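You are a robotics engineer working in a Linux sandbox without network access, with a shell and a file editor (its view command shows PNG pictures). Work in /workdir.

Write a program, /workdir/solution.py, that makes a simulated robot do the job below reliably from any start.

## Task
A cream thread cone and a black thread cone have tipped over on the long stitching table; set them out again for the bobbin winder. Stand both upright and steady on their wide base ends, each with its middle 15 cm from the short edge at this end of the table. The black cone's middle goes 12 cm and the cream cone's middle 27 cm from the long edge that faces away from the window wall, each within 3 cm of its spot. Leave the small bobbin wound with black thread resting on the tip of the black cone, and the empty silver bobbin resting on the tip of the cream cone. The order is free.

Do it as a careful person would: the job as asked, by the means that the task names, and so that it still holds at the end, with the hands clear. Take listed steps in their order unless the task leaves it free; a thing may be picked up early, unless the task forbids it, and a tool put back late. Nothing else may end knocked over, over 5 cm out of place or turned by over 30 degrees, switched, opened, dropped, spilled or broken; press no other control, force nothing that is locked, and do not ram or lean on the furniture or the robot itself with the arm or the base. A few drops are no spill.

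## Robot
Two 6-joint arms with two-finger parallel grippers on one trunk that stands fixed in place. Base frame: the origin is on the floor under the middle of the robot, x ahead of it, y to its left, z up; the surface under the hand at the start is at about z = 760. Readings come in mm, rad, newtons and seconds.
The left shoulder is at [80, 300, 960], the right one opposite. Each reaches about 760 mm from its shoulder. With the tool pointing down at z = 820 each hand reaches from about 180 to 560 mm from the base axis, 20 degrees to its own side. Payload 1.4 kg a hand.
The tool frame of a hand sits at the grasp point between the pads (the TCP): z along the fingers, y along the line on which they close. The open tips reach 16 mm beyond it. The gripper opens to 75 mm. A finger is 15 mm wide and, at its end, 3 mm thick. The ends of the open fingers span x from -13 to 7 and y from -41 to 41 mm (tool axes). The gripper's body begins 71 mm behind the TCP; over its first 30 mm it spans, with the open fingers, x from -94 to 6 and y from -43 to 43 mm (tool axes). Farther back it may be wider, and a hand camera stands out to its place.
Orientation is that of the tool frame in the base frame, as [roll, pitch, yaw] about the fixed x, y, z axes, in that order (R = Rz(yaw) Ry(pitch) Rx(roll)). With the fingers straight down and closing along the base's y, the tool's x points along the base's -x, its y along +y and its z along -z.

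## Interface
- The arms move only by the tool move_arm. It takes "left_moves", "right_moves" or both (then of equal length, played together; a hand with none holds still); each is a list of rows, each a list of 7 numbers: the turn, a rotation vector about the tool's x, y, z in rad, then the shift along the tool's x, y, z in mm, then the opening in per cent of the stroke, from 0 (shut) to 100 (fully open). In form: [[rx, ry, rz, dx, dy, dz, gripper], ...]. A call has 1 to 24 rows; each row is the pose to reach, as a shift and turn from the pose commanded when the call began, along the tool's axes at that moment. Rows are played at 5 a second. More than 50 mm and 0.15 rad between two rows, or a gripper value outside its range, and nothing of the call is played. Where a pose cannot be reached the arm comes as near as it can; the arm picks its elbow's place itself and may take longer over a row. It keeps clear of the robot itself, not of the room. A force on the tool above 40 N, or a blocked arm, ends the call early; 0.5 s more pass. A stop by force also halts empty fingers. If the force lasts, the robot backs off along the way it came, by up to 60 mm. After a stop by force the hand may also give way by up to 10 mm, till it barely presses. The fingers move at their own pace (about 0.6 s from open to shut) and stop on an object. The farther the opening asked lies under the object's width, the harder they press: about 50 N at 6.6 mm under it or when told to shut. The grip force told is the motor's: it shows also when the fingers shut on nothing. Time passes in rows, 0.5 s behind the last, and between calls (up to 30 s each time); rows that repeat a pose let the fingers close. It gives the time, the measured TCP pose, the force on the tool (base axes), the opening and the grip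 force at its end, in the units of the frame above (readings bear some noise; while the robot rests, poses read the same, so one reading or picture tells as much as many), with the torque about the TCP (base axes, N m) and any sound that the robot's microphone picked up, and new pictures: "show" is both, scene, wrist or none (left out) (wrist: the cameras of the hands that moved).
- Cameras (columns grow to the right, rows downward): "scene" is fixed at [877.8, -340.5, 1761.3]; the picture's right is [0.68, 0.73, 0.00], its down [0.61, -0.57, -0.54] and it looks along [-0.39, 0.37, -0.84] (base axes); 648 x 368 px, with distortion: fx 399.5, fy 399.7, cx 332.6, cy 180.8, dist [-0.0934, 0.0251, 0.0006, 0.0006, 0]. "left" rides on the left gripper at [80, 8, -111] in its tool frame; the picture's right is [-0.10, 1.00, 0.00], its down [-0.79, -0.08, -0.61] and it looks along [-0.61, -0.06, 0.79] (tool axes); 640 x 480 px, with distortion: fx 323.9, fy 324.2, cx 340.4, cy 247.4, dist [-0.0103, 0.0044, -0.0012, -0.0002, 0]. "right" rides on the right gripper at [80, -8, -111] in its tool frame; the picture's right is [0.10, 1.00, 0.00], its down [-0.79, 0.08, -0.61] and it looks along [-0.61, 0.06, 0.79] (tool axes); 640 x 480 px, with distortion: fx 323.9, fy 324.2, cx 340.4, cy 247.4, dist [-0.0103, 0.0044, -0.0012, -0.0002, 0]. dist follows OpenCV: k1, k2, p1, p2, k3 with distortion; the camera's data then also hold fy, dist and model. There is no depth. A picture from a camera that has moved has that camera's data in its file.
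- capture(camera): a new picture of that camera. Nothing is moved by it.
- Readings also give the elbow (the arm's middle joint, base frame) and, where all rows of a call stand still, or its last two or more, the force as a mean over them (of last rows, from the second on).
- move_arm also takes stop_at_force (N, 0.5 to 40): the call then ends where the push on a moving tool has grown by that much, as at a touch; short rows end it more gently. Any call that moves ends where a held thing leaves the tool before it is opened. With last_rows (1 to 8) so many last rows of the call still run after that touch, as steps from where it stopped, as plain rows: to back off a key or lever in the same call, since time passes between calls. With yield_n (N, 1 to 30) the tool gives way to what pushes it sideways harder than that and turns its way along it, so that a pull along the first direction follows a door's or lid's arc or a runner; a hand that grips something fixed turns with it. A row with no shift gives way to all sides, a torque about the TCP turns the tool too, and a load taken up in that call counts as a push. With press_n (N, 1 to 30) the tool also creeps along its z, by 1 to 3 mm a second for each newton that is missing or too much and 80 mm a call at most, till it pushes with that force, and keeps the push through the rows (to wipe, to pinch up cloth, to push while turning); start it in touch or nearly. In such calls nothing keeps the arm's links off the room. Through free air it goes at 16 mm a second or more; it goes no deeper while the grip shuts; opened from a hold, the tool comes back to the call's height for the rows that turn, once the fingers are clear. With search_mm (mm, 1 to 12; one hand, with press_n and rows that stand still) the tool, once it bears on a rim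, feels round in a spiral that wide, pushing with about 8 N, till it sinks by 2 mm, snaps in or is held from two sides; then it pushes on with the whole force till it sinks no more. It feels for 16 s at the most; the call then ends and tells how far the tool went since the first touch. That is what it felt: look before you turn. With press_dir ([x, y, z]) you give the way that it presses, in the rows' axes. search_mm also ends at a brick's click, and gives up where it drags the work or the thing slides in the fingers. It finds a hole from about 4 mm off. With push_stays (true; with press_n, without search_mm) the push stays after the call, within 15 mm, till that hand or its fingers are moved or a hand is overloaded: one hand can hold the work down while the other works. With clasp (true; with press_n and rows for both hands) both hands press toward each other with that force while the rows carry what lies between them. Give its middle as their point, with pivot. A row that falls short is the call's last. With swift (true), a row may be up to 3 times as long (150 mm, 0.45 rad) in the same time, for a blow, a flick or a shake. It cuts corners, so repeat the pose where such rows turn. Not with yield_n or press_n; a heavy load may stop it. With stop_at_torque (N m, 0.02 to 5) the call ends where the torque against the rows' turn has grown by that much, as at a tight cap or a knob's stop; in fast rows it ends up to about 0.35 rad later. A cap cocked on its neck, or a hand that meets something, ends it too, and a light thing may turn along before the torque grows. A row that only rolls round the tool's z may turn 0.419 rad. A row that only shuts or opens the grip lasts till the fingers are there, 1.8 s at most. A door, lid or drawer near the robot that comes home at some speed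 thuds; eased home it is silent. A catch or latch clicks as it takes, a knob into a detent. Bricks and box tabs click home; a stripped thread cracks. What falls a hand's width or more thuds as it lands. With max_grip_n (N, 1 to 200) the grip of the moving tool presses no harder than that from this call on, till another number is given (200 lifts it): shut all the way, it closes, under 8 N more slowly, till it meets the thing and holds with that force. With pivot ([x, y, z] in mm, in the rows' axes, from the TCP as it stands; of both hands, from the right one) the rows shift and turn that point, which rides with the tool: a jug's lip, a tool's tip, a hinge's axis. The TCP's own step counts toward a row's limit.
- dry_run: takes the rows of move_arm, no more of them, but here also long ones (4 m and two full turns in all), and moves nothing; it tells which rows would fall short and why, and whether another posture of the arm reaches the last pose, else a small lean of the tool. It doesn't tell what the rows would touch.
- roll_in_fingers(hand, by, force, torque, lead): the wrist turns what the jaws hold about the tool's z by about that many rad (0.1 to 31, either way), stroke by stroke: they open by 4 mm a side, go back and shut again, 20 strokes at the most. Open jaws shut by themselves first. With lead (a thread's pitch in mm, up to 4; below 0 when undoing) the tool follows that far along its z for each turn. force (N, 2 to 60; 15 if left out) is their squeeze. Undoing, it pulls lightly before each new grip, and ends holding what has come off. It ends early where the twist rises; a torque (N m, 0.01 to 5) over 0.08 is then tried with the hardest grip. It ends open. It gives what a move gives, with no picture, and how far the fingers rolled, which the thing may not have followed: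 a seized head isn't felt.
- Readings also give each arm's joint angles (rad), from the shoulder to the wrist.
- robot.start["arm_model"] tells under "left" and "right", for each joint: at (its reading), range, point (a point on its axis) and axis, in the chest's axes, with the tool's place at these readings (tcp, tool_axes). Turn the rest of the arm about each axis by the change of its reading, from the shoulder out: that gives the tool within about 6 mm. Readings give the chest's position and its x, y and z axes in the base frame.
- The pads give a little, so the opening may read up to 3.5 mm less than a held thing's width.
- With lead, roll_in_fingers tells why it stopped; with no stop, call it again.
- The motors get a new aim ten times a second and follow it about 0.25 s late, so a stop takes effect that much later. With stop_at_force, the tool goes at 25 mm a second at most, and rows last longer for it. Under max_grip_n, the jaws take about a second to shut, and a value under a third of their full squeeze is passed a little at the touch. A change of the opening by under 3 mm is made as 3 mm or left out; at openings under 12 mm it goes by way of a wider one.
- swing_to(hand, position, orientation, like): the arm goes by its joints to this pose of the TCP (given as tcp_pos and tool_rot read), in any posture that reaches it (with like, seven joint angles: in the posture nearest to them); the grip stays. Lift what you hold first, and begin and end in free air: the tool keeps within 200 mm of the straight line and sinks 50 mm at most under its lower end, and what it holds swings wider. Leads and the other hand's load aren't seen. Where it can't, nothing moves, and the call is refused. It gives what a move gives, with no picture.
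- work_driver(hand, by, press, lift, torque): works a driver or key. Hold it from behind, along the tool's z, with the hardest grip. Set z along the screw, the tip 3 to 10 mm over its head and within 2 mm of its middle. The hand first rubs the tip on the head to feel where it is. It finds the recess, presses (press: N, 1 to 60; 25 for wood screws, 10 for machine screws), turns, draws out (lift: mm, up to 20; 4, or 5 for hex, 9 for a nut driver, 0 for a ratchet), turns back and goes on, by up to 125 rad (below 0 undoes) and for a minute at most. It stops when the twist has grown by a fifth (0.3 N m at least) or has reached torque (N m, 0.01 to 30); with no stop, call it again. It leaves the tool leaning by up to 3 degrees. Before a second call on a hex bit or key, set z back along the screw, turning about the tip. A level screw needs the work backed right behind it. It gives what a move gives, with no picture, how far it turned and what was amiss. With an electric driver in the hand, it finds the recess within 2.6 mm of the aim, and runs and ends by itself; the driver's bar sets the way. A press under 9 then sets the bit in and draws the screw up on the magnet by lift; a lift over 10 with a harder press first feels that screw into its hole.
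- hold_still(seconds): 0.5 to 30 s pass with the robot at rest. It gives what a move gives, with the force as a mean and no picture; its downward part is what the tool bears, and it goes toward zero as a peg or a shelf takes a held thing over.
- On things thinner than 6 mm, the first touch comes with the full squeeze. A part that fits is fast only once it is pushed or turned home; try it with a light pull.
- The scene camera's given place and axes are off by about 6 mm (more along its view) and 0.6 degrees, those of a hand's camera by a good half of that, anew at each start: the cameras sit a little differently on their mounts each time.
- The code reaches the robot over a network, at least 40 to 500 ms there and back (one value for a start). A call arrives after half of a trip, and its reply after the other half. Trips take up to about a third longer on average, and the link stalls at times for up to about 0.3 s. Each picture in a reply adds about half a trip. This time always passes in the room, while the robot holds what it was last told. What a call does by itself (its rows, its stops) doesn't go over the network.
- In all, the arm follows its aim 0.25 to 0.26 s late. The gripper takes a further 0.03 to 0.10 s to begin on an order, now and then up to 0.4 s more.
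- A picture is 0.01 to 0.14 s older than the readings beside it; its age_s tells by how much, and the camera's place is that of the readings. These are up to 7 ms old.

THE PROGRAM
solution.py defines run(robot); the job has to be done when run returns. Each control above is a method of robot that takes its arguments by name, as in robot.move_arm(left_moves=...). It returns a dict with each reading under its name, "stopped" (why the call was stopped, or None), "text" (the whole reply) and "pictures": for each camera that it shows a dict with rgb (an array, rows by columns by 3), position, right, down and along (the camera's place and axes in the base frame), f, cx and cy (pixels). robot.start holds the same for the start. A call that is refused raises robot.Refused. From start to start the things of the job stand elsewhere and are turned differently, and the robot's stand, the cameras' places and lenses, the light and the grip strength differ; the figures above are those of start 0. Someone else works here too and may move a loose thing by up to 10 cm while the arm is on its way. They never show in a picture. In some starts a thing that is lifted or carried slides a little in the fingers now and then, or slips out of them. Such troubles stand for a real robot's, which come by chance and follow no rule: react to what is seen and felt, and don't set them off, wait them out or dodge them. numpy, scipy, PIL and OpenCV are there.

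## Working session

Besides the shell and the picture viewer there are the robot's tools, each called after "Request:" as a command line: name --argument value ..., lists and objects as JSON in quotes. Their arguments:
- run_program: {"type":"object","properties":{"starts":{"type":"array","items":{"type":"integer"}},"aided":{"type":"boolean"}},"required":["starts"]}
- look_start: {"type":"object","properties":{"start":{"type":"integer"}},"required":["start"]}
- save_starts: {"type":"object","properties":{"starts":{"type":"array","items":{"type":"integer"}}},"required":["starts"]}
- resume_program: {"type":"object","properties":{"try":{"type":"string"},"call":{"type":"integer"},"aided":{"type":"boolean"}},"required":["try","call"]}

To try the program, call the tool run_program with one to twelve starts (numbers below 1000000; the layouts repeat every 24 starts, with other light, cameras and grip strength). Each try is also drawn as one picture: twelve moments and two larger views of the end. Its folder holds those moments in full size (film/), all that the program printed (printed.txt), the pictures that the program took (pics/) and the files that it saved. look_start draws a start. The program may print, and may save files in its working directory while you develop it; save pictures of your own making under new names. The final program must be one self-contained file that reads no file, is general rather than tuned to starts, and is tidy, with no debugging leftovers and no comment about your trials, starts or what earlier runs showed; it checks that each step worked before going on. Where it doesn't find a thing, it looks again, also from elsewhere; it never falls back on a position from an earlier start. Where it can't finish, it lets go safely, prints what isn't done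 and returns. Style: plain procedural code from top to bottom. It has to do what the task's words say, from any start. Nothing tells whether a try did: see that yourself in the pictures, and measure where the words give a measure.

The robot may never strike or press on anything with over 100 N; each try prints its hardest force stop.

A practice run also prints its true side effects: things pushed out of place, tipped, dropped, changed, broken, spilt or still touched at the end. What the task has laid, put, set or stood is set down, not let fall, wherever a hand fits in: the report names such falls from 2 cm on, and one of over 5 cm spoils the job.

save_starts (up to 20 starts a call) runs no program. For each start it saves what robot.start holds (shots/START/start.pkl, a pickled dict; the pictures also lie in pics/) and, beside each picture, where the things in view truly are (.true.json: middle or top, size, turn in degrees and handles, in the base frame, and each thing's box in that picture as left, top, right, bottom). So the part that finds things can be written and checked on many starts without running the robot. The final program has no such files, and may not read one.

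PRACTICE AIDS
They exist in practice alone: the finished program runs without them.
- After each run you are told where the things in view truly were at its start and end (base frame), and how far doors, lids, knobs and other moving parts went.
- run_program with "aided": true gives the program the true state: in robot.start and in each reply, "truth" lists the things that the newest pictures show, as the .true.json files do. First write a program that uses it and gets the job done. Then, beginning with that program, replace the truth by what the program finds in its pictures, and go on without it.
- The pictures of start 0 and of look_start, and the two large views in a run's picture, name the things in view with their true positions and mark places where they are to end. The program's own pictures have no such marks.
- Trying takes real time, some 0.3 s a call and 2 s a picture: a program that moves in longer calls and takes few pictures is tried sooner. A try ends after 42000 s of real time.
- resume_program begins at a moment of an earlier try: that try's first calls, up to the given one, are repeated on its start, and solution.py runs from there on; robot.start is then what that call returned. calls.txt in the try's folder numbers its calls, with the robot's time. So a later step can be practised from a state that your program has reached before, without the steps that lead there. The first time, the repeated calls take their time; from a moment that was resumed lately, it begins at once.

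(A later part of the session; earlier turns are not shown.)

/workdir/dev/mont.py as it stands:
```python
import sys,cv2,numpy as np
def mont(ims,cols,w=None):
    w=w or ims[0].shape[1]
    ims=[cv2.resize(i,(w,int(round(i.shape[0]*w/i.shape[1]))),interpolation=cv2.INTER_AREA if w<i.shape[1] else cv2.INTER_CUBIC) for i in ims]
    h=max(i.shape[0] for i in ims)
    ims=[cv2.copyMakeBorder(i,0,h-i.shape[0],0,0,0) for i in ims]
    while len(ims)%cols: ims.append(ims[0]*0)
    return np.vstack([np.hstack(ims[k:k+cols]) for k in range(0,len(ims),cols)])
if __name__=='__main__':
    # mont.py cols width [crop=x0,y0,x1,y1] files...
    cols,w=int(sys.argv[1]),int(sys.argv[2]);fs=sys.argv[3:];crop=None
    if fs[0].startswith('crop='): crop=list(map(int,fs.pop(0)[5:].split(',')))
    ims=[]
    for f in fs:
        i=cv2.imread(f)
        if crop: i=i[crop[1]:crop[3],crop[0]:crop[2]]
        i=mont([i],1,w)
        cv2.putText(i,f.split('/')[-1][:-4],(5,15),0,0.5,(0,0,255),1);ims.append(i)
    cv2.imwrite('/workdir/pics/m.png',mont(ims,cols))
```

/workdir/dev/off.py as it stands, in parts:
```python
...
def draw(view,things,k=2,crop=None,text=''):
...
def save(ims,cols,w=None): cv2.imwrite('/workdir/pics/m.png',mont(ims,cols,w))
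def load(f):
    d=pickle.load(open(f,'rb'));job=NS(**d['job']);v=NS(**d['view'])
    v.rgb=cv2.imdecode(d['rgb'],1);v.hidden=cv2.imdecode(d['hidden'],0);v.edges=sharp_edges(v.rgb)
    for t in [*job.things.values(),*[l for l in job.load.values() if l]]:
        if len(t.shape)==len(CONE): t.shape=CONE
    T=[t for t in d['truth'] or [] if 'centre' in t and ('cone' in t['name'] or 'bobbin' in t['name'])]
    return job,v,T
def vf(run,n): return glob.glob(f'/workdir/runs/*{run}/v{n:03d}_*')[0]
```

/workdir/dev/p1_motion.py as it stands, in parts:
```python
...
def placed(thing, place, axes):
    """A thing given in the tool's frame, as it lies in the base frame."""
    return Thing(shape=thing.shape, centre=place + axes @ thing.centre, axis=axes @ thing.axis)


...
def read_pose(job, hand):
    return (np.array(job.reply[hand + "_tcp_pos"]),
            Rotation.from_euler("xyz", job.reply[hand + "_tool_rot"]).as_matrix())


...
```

View /workdir/pics/m.png

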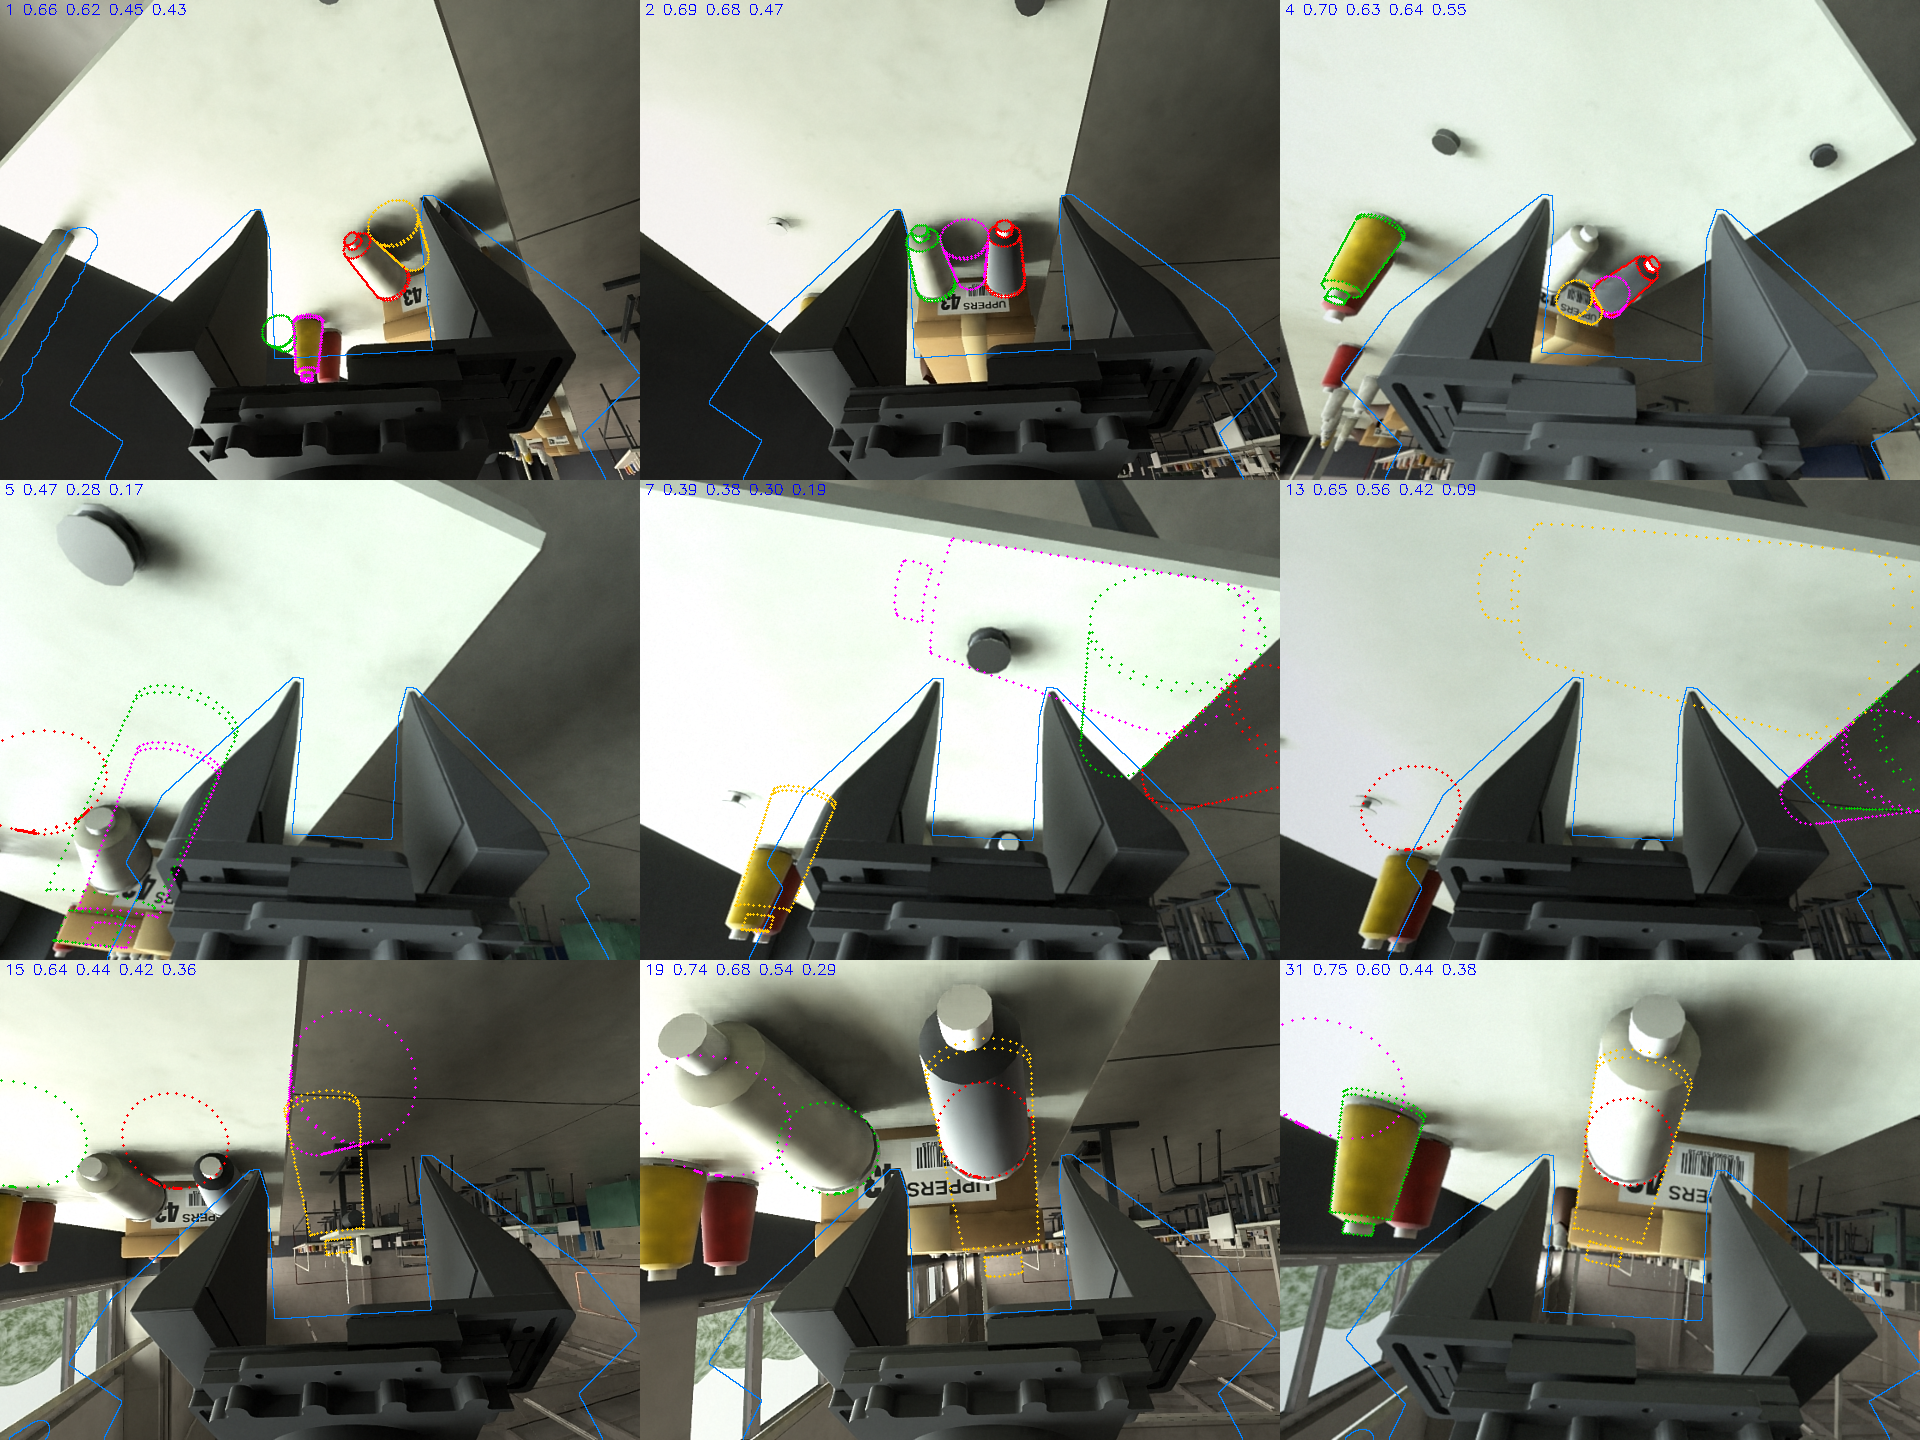

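```bash
cd /workdir; awk '/LOOK 8 /,/LOOK 13 /' runs/010_start13/log.txt | cut -c1-200; awk '/LOOK 34 /,0' runs/010_start13/log.txt | cut -c1-215 | grep -v "no room\|recover\|pick_up === wound\|attend_to === wound" | head -120
cd dev; cat > sv.py <<'E'
from off import *
# sv.py run cols width n1 n2 ... ; draws beliefs
ims=[]
for n in sys.argv[4:]:
    run,n=(n.split(':') if ':' in n else (sys.argv[1],n))
    f=vf(run,int(n));job,v,T=load(f)
    th=list(job.things.values())+[placed(l,*read_pose(job,h)) for h,l in job.load.items() if l]
    th=[t for t in th if (t.centre-v.position)@v.axes[2]>40] if not os.environ.get('RAW') else []
    ims.append(draw(v,th,1,None,f.split('start')[-1][:-4]))
save(ims,int(sys.argv[2]),int(sys.argv[3]))
E
python3 sv.py 010_start13 3 520 9 10 11 21 22 26
```

```text
[94|528]   LOOK 8 right sight_again TRUE thread [633.0, -50.0, 787.0] 96; thread [634.0, 65.0, 787.0] 96; empty  [562.0, -249.0, 766.0] 0; bobbin [306.0, -1.0, 765.0] 0
[94|528] sight -> (0.74 [306.7   4.1 765.1] ax [ -5   0 100]) moved [ 5.8 -0.  -1.2]
[94|528] plan_grasp -> wound ['aside'] right cost -2.18 [304.8   4.1 776. ] head -0 lean 15 op 48.0 room 13
[106|538]       mv right 2 at [295.2   6.1 822.9] defl [-1.8 -0.9  2. ] F [-1.6, -3.1, 0.6] op 47.9 0.1 
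[108|545]       mv right 1 at [302.    2.  795.3] defl [1.1 1.5 4.8] F [-0.2, -0.2, 1.4] op 47.9 0.1 
[108|547]   LOOK 9 right sight_again TRUE thread [633.0, -50.0, 787.0] 96; thread [634.0, 65.0, 787.0] 96; empty  [562.0, -249.0, 766.0] 0; bobbin [306.0, -1.0, 765.0] 0
[108|547] sight -> (0.76 [308.1   3.1 765.2] ax [  0  -1 100]) moved [ 1.4 -1.   0.1]
[108|547] touch_down === right
[110|560]       mv right 1 at [304.6   2.3 779.1] defl [-0.9  4.6 15.9] F [-3.3, -1.3, 8.0] op 47.9 0.1 
[110|563]   LOOK 10 right sight_again TRUE thread [633.0, -50.0, 787.0] 96; thread [634.0, 65.0, 787.0] 96; empty  [562.0, -249.0, 766.0] 0; bobbin [306.0, -1.0, 765.0] 0
[110|564] sight -> (0.72 [308.9   2.5 764.8] ax [  0  -1 100]) moved [ 0.8 -0.7 -0.4]
[113|574]       mv right 1 at [304.4   2.5 780. ] defl [-0.2  0.2  0.9] F [-0.3, 0.3, -0.7] op 47.9 0.0 
[116|590]       mv right 2 at [304.4   3.2 779.6] defl [-0.2  0.9  0.5] F [-0.2, 0.5, -0.7] op 23.0 16.5 
[117|598]       mv right 1 at [304.1   4.3 806.8] defl [-2.7 -1.8 -6.9] F [3.1, 3.7, -3.0] op 23.8 0.1 
[117|601]   LOOK 11 right check_load TRUE thread [633.0, -50.0, 787.0] 96; thread [634.0, 65.0, 787.0] 96; empty  [562.0, -249.0, 766.0] 0; bobbin [306.0, -1.0, 792.0] 1
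[117|601] check_load -> (0.00 [-1.3 -0.3 15.4] ax [-26  -1 -97])
[117|601] put_aside === right
[121|627]       mv right 16 at [ 450.1 -281.2  810.9] defl [-1.4  0.2 -5.2] F [6.8, 1.4, -2.5] op 23.0 16.2 
[121|630]   LOOK 12 right check_load TRUE thread [633.0, -50.0, 787.0] 96; thread [634.0, 65.0, 787.0] 96; empty  [562.0, -249.0, 766.0] 0; bobbin [450.0, -281.0, 799.0] 1; thread [785.0, -290.0, 822.
[121|630] check_load -> (0.00 [-0.6  0.3 15.5] ax [-26  -1 -97])
[121|630] carry -> aside [ 452.5 -280.8  780.3] head 0 lean 15
[121|630] touch_down === right
[124|647]       mv right 1 at [ 448.7 -280.8  776.5] defl [3.1 0.6 8.8] F [-2.2, 0.6, 4.6] op 23.0 15.5 
[126|656]       mv right 1 at [ 450.5 -280.5  776.5] defl [-0.9  1.6 12.7] F [-0.4, 0.0, 2.7] op 23.0 15.8 
[126|656] let_go === right
[127|662]       mv right 1 at [ 453.2 -280.2  777. ] defl [2.7 0.3 0.5] F [0.7, 0.0, -0.4] op 23.0 16.3 
[128|669]       mv right 2 at [ 452.1 -279.9  776.9] defl [1.6 0.6 0.4] F [-1.0, -0.4, -0.4] op 47.9 0.0 
[130|676]       mv right 1 at [ 452.9 -279.7  816. ] defl [-2.8  0.  -7.1] F [1.0, 0.7, -3.1] op 47.9 0.0 
[130|676] pick_up === empty ['aside']
[130|676] plan_grasp -> empty ['aside'] right cost -2.29 [313.3   5.1 765.5] head -0 lean 15 op 48.0 room 67
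[134|695]       mv right 16 at [309.9   5.4 810.9] defl [ 0.3 -0.5  2. ] F [-2.1, -3.8, 1.6] op 47.9 0.0 
[134|697]   LOOK 13 right hover_over TRUE thread [633.0, -50.0, 787.0] 96; thread [634.0, 65.0, 787.0] 96; empty  [562.0, -249.0, 766.0] 0; bobbin [454.0, -281.0, 765.0] 0
[275|1408]   LOOK 34 right sight_again TRUE thread [633.0, -50.0, 787.0] 96; thread [404.0, 40.0, 822.0] 0; empty  [562.0, -249.0, 766.0] 0; bobbin [454.0, -281.0, 765.0] 0; thread [785.0, -290.0, 822.0] 0; thread [
[275|1409] sight -> (0.65 [631.9 -49.9 789.5] ax [-100    0   -9]) moved [ 1.  -0.8 -0.4]
[278|1420]       mv right 1 at [617.2 -49.3 793.6] defl [0.  0.2 1.1] F [0.0, 1.0, 0.5] op 75.0 0.1 
[280|1427]       mv right 2 at [617.3 -49.2 793.5] defl [0.1 0.3 1. ] F [-0.2, -1.1, 1.6] op 51.2 33.9 
[281|1436]       mv right 1 at [609.7 -53.1 820.9] defl [ -9.9  -5.1 -26.8] F [0.1, 0.3, -3.7] op 51.2 34.5 
[281|1438]   LOOK 35 right check_load TRUE thread [625.0, -55.0, 812.0] 93; thread [404.0, 40.0, 822.0] 0; empty  [562.0, -249.0, 766.0] 0; bobbin [454.0, -281.0, 765.0] 0; thread [785.0, -290.0, 822.0] 0; thread [8
[281|1438] check_load -> (0.00 [-7.4 -0.2 13.5] ax [ 77   0 -64])
[288|1469]       mv right 13 at [ 403.  -135.4  873.8] defl [ 1.6 -2.1 -4.6] F [-2.2, 0.8, 0.3] op 51.2 33.8 
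[288|1471]   LOOK 36 right check_load TRUE thread [400.0, -130.0, 856.0] 2; thread [404.0, 40.0, 822.0] 0; empty  [562.0, -249.0, 766.0] 0; bobbin [454.0, -281.0, 765.0] 0; thread [785.0, -290.0, 822.0] 0
[288|1472] check_load -> (0.00 [-7.8 -1.2 14.7] ax [ 76   0 -65])
[288|1472] carry -> spot [ 404.  -132.4  836.9] head -64 lean 50
[288|1472] touch_down === right
[291|1489]       mv right 1 at [ 403.4 -133.1  839. ] defl [ 0.8 -1.1 12.4] F [-4.1, -0.7, 5.5] op 51.0 33.7 
[291|1492]   LOOK 37 scene align_with_scene TRUE thread [401.0, -129.0, 823.0] 0; thread [404.0, 40.0, 822.0] 0; empty  [562.0, -249.0, 766.0] 0; thread [785.0, -290.0, 822.0] 0
[291|1492] align_with_scene -> (False, 'shift', array([-1.4, -6.7,  0. ]), 'corner', array([251.5, 142.6, 760. ]), {'cream': array([-2.2, -0.3])})
[291|1492] let_go === right
[293|1502]       mv right 1 at [ 403.8 -133.1  839.9] defl [0.4 0.  0.9] F [-1.1, 1.1, 0.5] op 51.2 33.7 
[294|1508]       mv right 2 at [ 403.9 -132.7  839.6] defl [0.5 0.4 0.6] F [0.6, -0.2, 0.2] op 75.0 0.1 
[296|1519]       mv right 1 at [ 404.6 -133.8  918.3] defl [-1.  -1.2 -6.8] F [-1.5, 0.6, -2.5] op 75.0 0.0 
[296|1519] check_cone === cream right
[296|1520]   LOOK 38 right check_cone TRUE thread [402.0, -129.0, 822.0] 0; thread [404.0, 40.0, 822.0] 0; empty  [562.0, -249.0, 766.0] 0; thread [785.0, -290.0, 822.0] 0
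[296|1521] sight -> (0.72 [ 397.4 -129.2  826.1] ax [  3   0 100]) moved [-2.1 -1.4  1.4]
[303|1547]       mv right 13 at [ 249.3 -300.   939.7] defl [ 0.4  2.2 -0.1] F [3.6, 0.9, 1.3] op 75.0 0.0 
[303|1548]   LOOK 39 scene align_with_scene TRUE thread [402.0, -129.0, 822.0] 0; thread [404.0, 40.0, 822.0] 0; empty  [562.0, -249.0, 766.0] 0; bobbin [454.0, -281.0, 765.0] 0
[303|1549] align_with_scene -> (True, 'shift', array([-6.5,  0.2,  0. ]), 'corner', array([246.5, 149.5, 760. ]), {'cream': array([ 1. , -8.7])})
[303|1549] attend_to === empty
[303|1549] pick_up === empty ['tip', 'aside']
[303|1549] plan_grasp -> empty ['tip', 'aside'] right cost -1.85 [578.9 -46.2 789.8] head 12 lean 30 op 48.0 room 30
[310|1575]       mv right 21 at [572.2 -47.1 835.4] defl [-1.2 -1.6  4.1] F [-7.1, -3.8, -0.5] op 48.2 0.0 
[310|1576]   LOOK 40 right hover_over TRUE thread [402.0, -129.0, 822.0] 0; thread [404.0, 40.0, 822.0] 0; empty  [562.0, -249.0, 766.0] 0; bobbin [454.0, -281.0, 765.0] 0; thread [785.0, -290.0, 822.0] 0; thread [8
[310|1584] cones_in -> (0.77 [816.5 -20.1 789.2] ax [95 29 -9])None (0.46 [794.7  37.2 784.9] ax [ 86  50 -13])None (0.44 [ 781.9 -260.1  821.1] ax [  7  -3 100])None
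[310|1586] bobbins_in -> (0.32 [750.2  45.1 766.8] ax [  0   0 100])w0.31 (0.28 [725.2 -18.4 765.5] ax [ -2   0 100])w2.82
[310|1586] take_in -> ([], 'clutter', 2, 'mounts', {'left': 1, 'right': 8})
[310|1620]   LOOK 41 right sight_again TRUE thread [402.0, -129.0, 822.0] 0; thread [404.0, 40.0, 822.0] 0; empty  [562.0, -249.0, 766.0] 0; bobbin [454.0, -281.0, 765.0] 0; thread [785.0, -290.0, 822.0] 0; thread [
[310|1621] sight -> None
[310|1621] PRINT Setback: the empty bobbin is not where it was.
[323|1635]       mv right 1 at [572.4 -47.4 895.8] defl [-1.  -0.9 -8.3] F [-4.8, -3.3, -2.0] op 48.2 0.1 
[328|1655]       mv right 20 at [ 249.1 -300.   939.6] defl [ 2.6 -0.1 -0.6] F [2.0, 2.3, 1.4] op 48.2 0.0 
[328|1655] attend_to === empty
[328|1655] hunt === empty
[332|1673]       mv right 17 at [499.7 -44.2 925.3] defl [-1.9 -1.5  2.3] F [-9.3, -7.2, -1.4] op 75.0 0.0 
[332|1674]   LOOK 42 right hunt TRUE thread [402.0, -129.0, 822.0] 0; thread [404.0, 40.0, 822.0] 0; empty  [562.0, -249.0, 766.0] 0; bobbin [454.0, -281.0, 765.0] 0; thread [785.0, -290.0, 822.0] 0
[332|1683] cones_in -> (0.64 [ 776.5 -293.3  819.1] ax [ -3  -2 100])None (0.56 [ 757.4 -346.8  782.5] ax [ 88 -45 -14])None (0.47 [778.8  27.4 786.8] ax [ 38 -92  -9])cream (0.44 [758.7 -28.  786.6] ax [  6  99 -10
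[332|1685] bobbins_in -> (0.43 [ 544.3 -234.   775.5] ax [ -3  -2 100])w0.68 (0.29 [ 807.9 -260.   766.9] ax [  0  -1 100])w2.81
[332|1685] sight -> (0.46 [ 553.4 -243.2  765.2] ax [  0  -3 100]) moved [  9.1  -9.3 -10.3]
[332|1685] take_in -> (['empty'], 'clutter', 13, 'mounts', {'left': 1, 'right': 9})
[332|1685] pick_up === empty ['tip', 'aside']
[332|1685] plan_grasp -> empty ['tip', 'aside'] right cost -2.40 [ 551.5 -243.2  776.1] head -0 lean 15 op 48.0 room 51
[348|1738]       mv right 12 at [ 547.8 -244.6  822. ] defl [-0.7 -0.4  4.3] F [-4.8, -0.6, 0.3] op 47.9 0.1 
[348|1741]   LOOK 43 right hover_over TRUE thread [402.0, -129.0, 822.0] 0; thread [404.0, 40.0, 822.0] 0; empty  [562.0, -249.0, 766.0] 0; bobbin [454.0, -281.0, 765.0] 0; thread [785.0, -290.0, 822.0] 0; thread [8
[348|1748] cones_in -> (0.56 [725.3  16.7 781.5] ax [ 81  56 -18])None (0.43 [639.3 -48.7 789.9] ax [ 60  79 -16])None (0.39 [ 679.5 -372.2  787.5] ax [ 94 -32 -11])None (0.31 [ 618.3 -372.6  785.6] ax [ 94 -33 -12]
[348|1750] bobbins_in -> (0.85 [ 554.4 -249.7  774.9] ax [  2   0 100])w1.03 (0.31 [ 803.4 -255.8  770.7] ax [  1   0 100])w1.44
[348|1751] sight -> (0.83 [ 561.9 -249.2  765.8] ax [  1   1 100]) moved [ 7.5  0.6 -9.1]
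[348|1751] take_in -> (['empty'], 'clutter', 0, 'mounts', {'left': 1, 'right': 10})
[348|1751] plan_grasp -> empty ['tip', 'aside'] right cost -2.51 [ 560.  -249.2  776.7] head -0 lean 15 op 48.0 room 47
[359|1791]       mv right 2 at [ 548.1 -244.5  821.8] defl [-0.4 -0.3  4.1] F [-3.5, -0.2, 0.2] op 47.9 0.1 
[361|1796]       mv right 1 at [ 559.  -248.8  798.5] defl [-1.7  1.2  4.2] F [-5.0, -1.0, 0.2] op 47.9 0.0 
[361|1798]   LOOK 44 right sight_again TRUE thread [402.0, -129.0, 822.0] 0; thread [404.0, 40.0, 822.0] 0; empty  [562.0, -249.0, 766.0] 0; bobbin [454.0, -281.0, 765.0] 0; thread [785.0, -290.0, 822.0] 0; thread [
[361|1799] sight -> (0.84 [ 563.1 -249.1  765.6] ax [  1   0 100]) moved [ 1.2  0.  -0.2]
[361|1799] touch_down === right
[364|1810]       mv right 1 at [ 561.1 -249.   776.6] defl [ 3.7  0.9 14.7] F [2.1, 0.2, 3.4] op 47.9 0.0 
[364|1812]   LOOK 45 right sight_again TRUE thread [402.0, -129.0, 822.0] 0; thread [404.0, 40.0, 822.0] 0; empty  [562.0, -249.0, 766.0] 0; bobbin [454.0, -281.0, 765.0] 0; thread [785.0, -290.0, 822.0] 0; thread [
[364|1812] sight -> (0.75 [ 563.1 -249.3  764.8] ax [  1   0 100]) moved [-0.  -0.2 -0.8]
[366|1820]       mv right 1 at [ 561.  -249.2  777. ] defl [-0.1 -0.2  0.4] F [-9.3, -0.4, 0.4] op 48.2 0.2 
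[369|1832]       mv right 2 at [ 561.2 -248.5  777.5] defl [0.1 0.5 0.9] F [-2.6, -0.5, 0.0] op 24.9 15.6 
[371|1839]       mv right 1 at [ 561.  -248.1  801.4] defl [ -3.3   0.1 -11.7] F [-5.3, -0.1, -2.3] op 24.9 16.4 
[371|1841]   LOOK 46 right check_load TRUE thread [402.0, -129.0, 822.0] 0; thread [404.0, 40.0, 822.0] 0; empty  [562.0, -249.0, 791.0] 0; bobbin [454.0, -281.0, 765.0] 0; thread [785.0, -290.0, 822.0] 0; thread [8
[371|1842] check_load -> (0.00 [-0.3 -0.4 11.9] ax [-26   0 -97])
[376|1867]       mv right 18 at [ 396.  -128.7  938.4] defl [ 2.8  1.  -3.8] F [3.5, 2.0, 1.0] op 24.9 16.2 
[376|1869]   LOOK 47 right check_load TRUE thread [402.0, -129.0, 822.0] 0; thread [404.0, 40.0, 822.0] 0; empty  [397.0, -131.0, 926.0] 0; bobbin [454.0, -281.0, 765.0] 0; thread [785.0, -290.0, 822.0] 0
[376|1869] check_load -> (0.00 [ 0.5 -0.2 13.4] ax [-22   0 -97])
[376|1869] carry -> tip [ 396.4 -128.7  905.8] head 0 lean 15
[376|1873]   LOOK 48 right sight_again TRUE thread [402.0, -129.0, 822.0] 0; thread [404.0, 40.0, 822.0] 0; empty  [397.0, -131.0, 926.0] 0; bobbin [454.0, -281.0, 765.0] 0; thread [785.0, -290.0, 822.0] 0
[376|1874] sight -> (0.67 [ 399.2 -126.5  827.2] ax [ -1  -1 100]) moved [1.7 2.8 1.1]
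[379|1888]       mv right 1 at [ 394.6 -127.7  919.2] defl [ 1.1 -0.1  4.8] F [3.0, 1.5, 2.1] op 24.9 16.3 
[379|1890]   LOOK 49 right check_load TRUE thread [402.0, -129.0, 822.0] 0; thread [404.0, 40.0, 822.0] 0; empty  [395.0, -130.0, 907.0] 1; bobbin [454.0, -281.0, 765.0] 0; thread [785.0, -290.0, 822.0] 0
[379|1890] check_load -> (0.00 [ 1.  -0.3 13.7] ax [-22   0 -97])
[379|1893]   LOOK 50 right sight_again TRUE thread [402.0, -129.0, 822.0] 0; thread [404.0, 40.0, 822.0] 0; empty  [395.0, -130.0, 907.0] 1; bobbin [454.0, -281.0, 765.0] 0; thread [785.0, -290.0, 822.0] 0
[379|1894] sight -> (0.65 [ 398.7 -126.7  827.9] ax [ -2  -1 100]) moved [-0.4 -0.2  0.7]
[379|1894] touch_down === right
[382|1907]       mv right 1 at [ 393.9 -127.4  902.5] defl [1.2 0.5 6. ] F [-0.4, -0.5, 2.8] op 24.9 15.8 
[383|1913]       mv right 1 at [ 394.3 -127.6  902.1] defl [ 1.4  1.3 12.6] F [0.7, 0.0, 6.0] op 24.9 15.6 
[383|1915]   LOOK 51 right sight_again TRUE thread [402.0, -129.0, 822.0] 0; thread [404.0, 40.0, 822.0] 0; empty  [395.0, -130.0, 891.0] 1; bobbin [454.0, -281.0, 765.0] 0; thread [785.0, -290.0, 822.0] 0
[383|1916] sight -> (0.71 [ 400.2 -127.1  827.6] ax [ -4  -2 100]) moved [ 1.4 -0.5 -0.3]
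[383|1916] let_go === right
[385|1928]       mv right 1 at [ 394.2 -127.4  902.8] defl [-0.1  0.2  0.7] F [0.2, 0.6, 0.3] op 24.9 15.6 
[387|1934]       mv right 2 at [ 394.3 -127.5  902.8] defl [0.  0.1 0.7] F [0.6, 0.3, -0.2] op 47.9 0.0 
[388|1940]       mv right 1 at [ 395.  -127.3  941.4] defl [-0.5 -0.4 -7.7] F [0.4, -0.3, -3.0] op 47.9 0.1 
[388|1940] check_bobbin === empty right
[388|1942]   LOOK 52 right check_bobbin TRUE thread [402.0, -129.0, 822.0] 0; thread [404.0, 40.0, 822.0] 0; empty  [395.0, -130.0, 891.0] 0; bobbin [454.0, -281.0, 765.0] 0; thread [785.0, -290.0, 822.0] 0
[388|1943] sight -> (0.63 [ 400.4 -126.8  828. ] ax [ -4  -2 100]) moved [0.2 0.3 0.4]
[388|1943] bobbin_on_tip -> (0.70 [ 395.4 -127.7  892.6] ax [ -2  -2 100]) off [-2.4  0.3 -3.6]
[394|1961]       mv right 12 at [ 248.8 -299.7  940.1] defl [ 2.3  0.2 -0.1] F [4.0, 1.0, 0.9] op 47.9 0.0 
[394|1961] review === 
[394|1961] check_bobbin === empty
[397|1973]       mv right 11 at [ 372.5 -126.6  949.7] defl [-3.2 -1.6  0.9] F [-3.3, -2.8, -1.1] op 75.0 0.0 
[397|1975]   LOOK 53 right check_bobbin TRUE thread [402.0, -129.0, 822.0] 0; thread [404.0, 40.0, 822.0] 0; empty  [395.0, -130.0, 891.0] 0; bobbin [454.0, -281.0, 765.0] 0
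[397|1976] sight -> (0.60 [ 399.  -127.2  828. ] ax [ -1  -1 100]) moved [-1.1 -0.   0.4]
[397|1976] bobbin_on_tip -> (0.73 [ 394.9 -127.8  892.9] ax [  0  -2 100]) off [-3.1  0.3 -3.4]
[397|1976] check_cone === black
[402|1993]       mv right 9 at [377.   33.5 951.3] defl [ 0.5 -1.3  3.8] F [-1.1, -2.3, -0.4] op 75.0 0.1 
[402|1995]   LOOK 54 right check_cone TRUE thread [402.0, -129.0, 822.0] 0; thread [404.0, 40.0, 822.0] 0; empty  [395.0, -130.0, 891.0] 0; bobbin [454.0, -281.0, 765.0] 0
[402|1996] sight -> (0.68 [402.5  43.6 828.2] ax [ -4  -2 100]) moved [-0.7  9.8 -2.7]
[407|2015]       mv right 17 at [ 249.9 -300.1  939. ] defl [ 1.  -0.2 -0.8] F [3.9, 1.2, 0.7] op 75.0 0.0 
[407|2017]   LOOK 55 scene align_with_scene TRUE thread [402.0, -129.0, 822.0] 0; thread [404.0, 40.0, 822.0] 0; empty  [395.0, -130.0, 891.0] 0; bobbin [454.0, -281.0, 765.0] 0
[407|2017] align_with_scene -> (True, 'shift', array([-1.1,  2. ,  0. ]), 'corner', array([251.9, 151.3, 760. ]), {'black': array([ 0.7, 12.3])})
[407|2017] check_cone === cream
[411|2030]       mv right 11 at [ 373.1 -126.4  949.4] defl [-2.6 -1.4  0.6] F [-1.8, -2.7, -0.1] op 75.0 0.0 
[411|2031]   LOOK 56 right check_cone TRUE thread [402.0, -129.0, 822.0] 0; thread [404.0, 40.0, 822.0] 0; empty  [395.0, -130.0, 891.0] 0; bobbin [454.0, -281.0, 765.0] 0
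[411|2032] sight -> (0.56 [ 399.2 -127.4  830.2] ax [ -4  -2 100]) moved [-0.9 -0.3  2.6]
[416|2047]       mv right 11 at [ 249.1 -299.8  939.3] defl [ 2.6  0.1 -0.9] F [4.0, 0.6, 2.4] op 75.0 0.1 
[416|2049]   LOOK 57 scene align_with_scene TRUE thread [402.0, -129.0, 822.0] 0; thread [404.0, 40.0, 822.0] 0; empty  [395.0, -130.0, 891.0] 0; bobbin [454.0, -281.0, 765.0] 0
[416|2049] align_with_scene -> (True, 'shift', array([ 5.8, -0.6,  0. ]), 'corner', array([258.8, 148.7, 760. ]), {'cream': array([-9.5, -6.1])})
[416|2049] PRINT Not done: the wound bobbin is not in its place.
[416|2049] END {'black', 'cream', 'empty'} {'black': 3, 'cream': 3, 'wound': 8, 'empty': 2}
```

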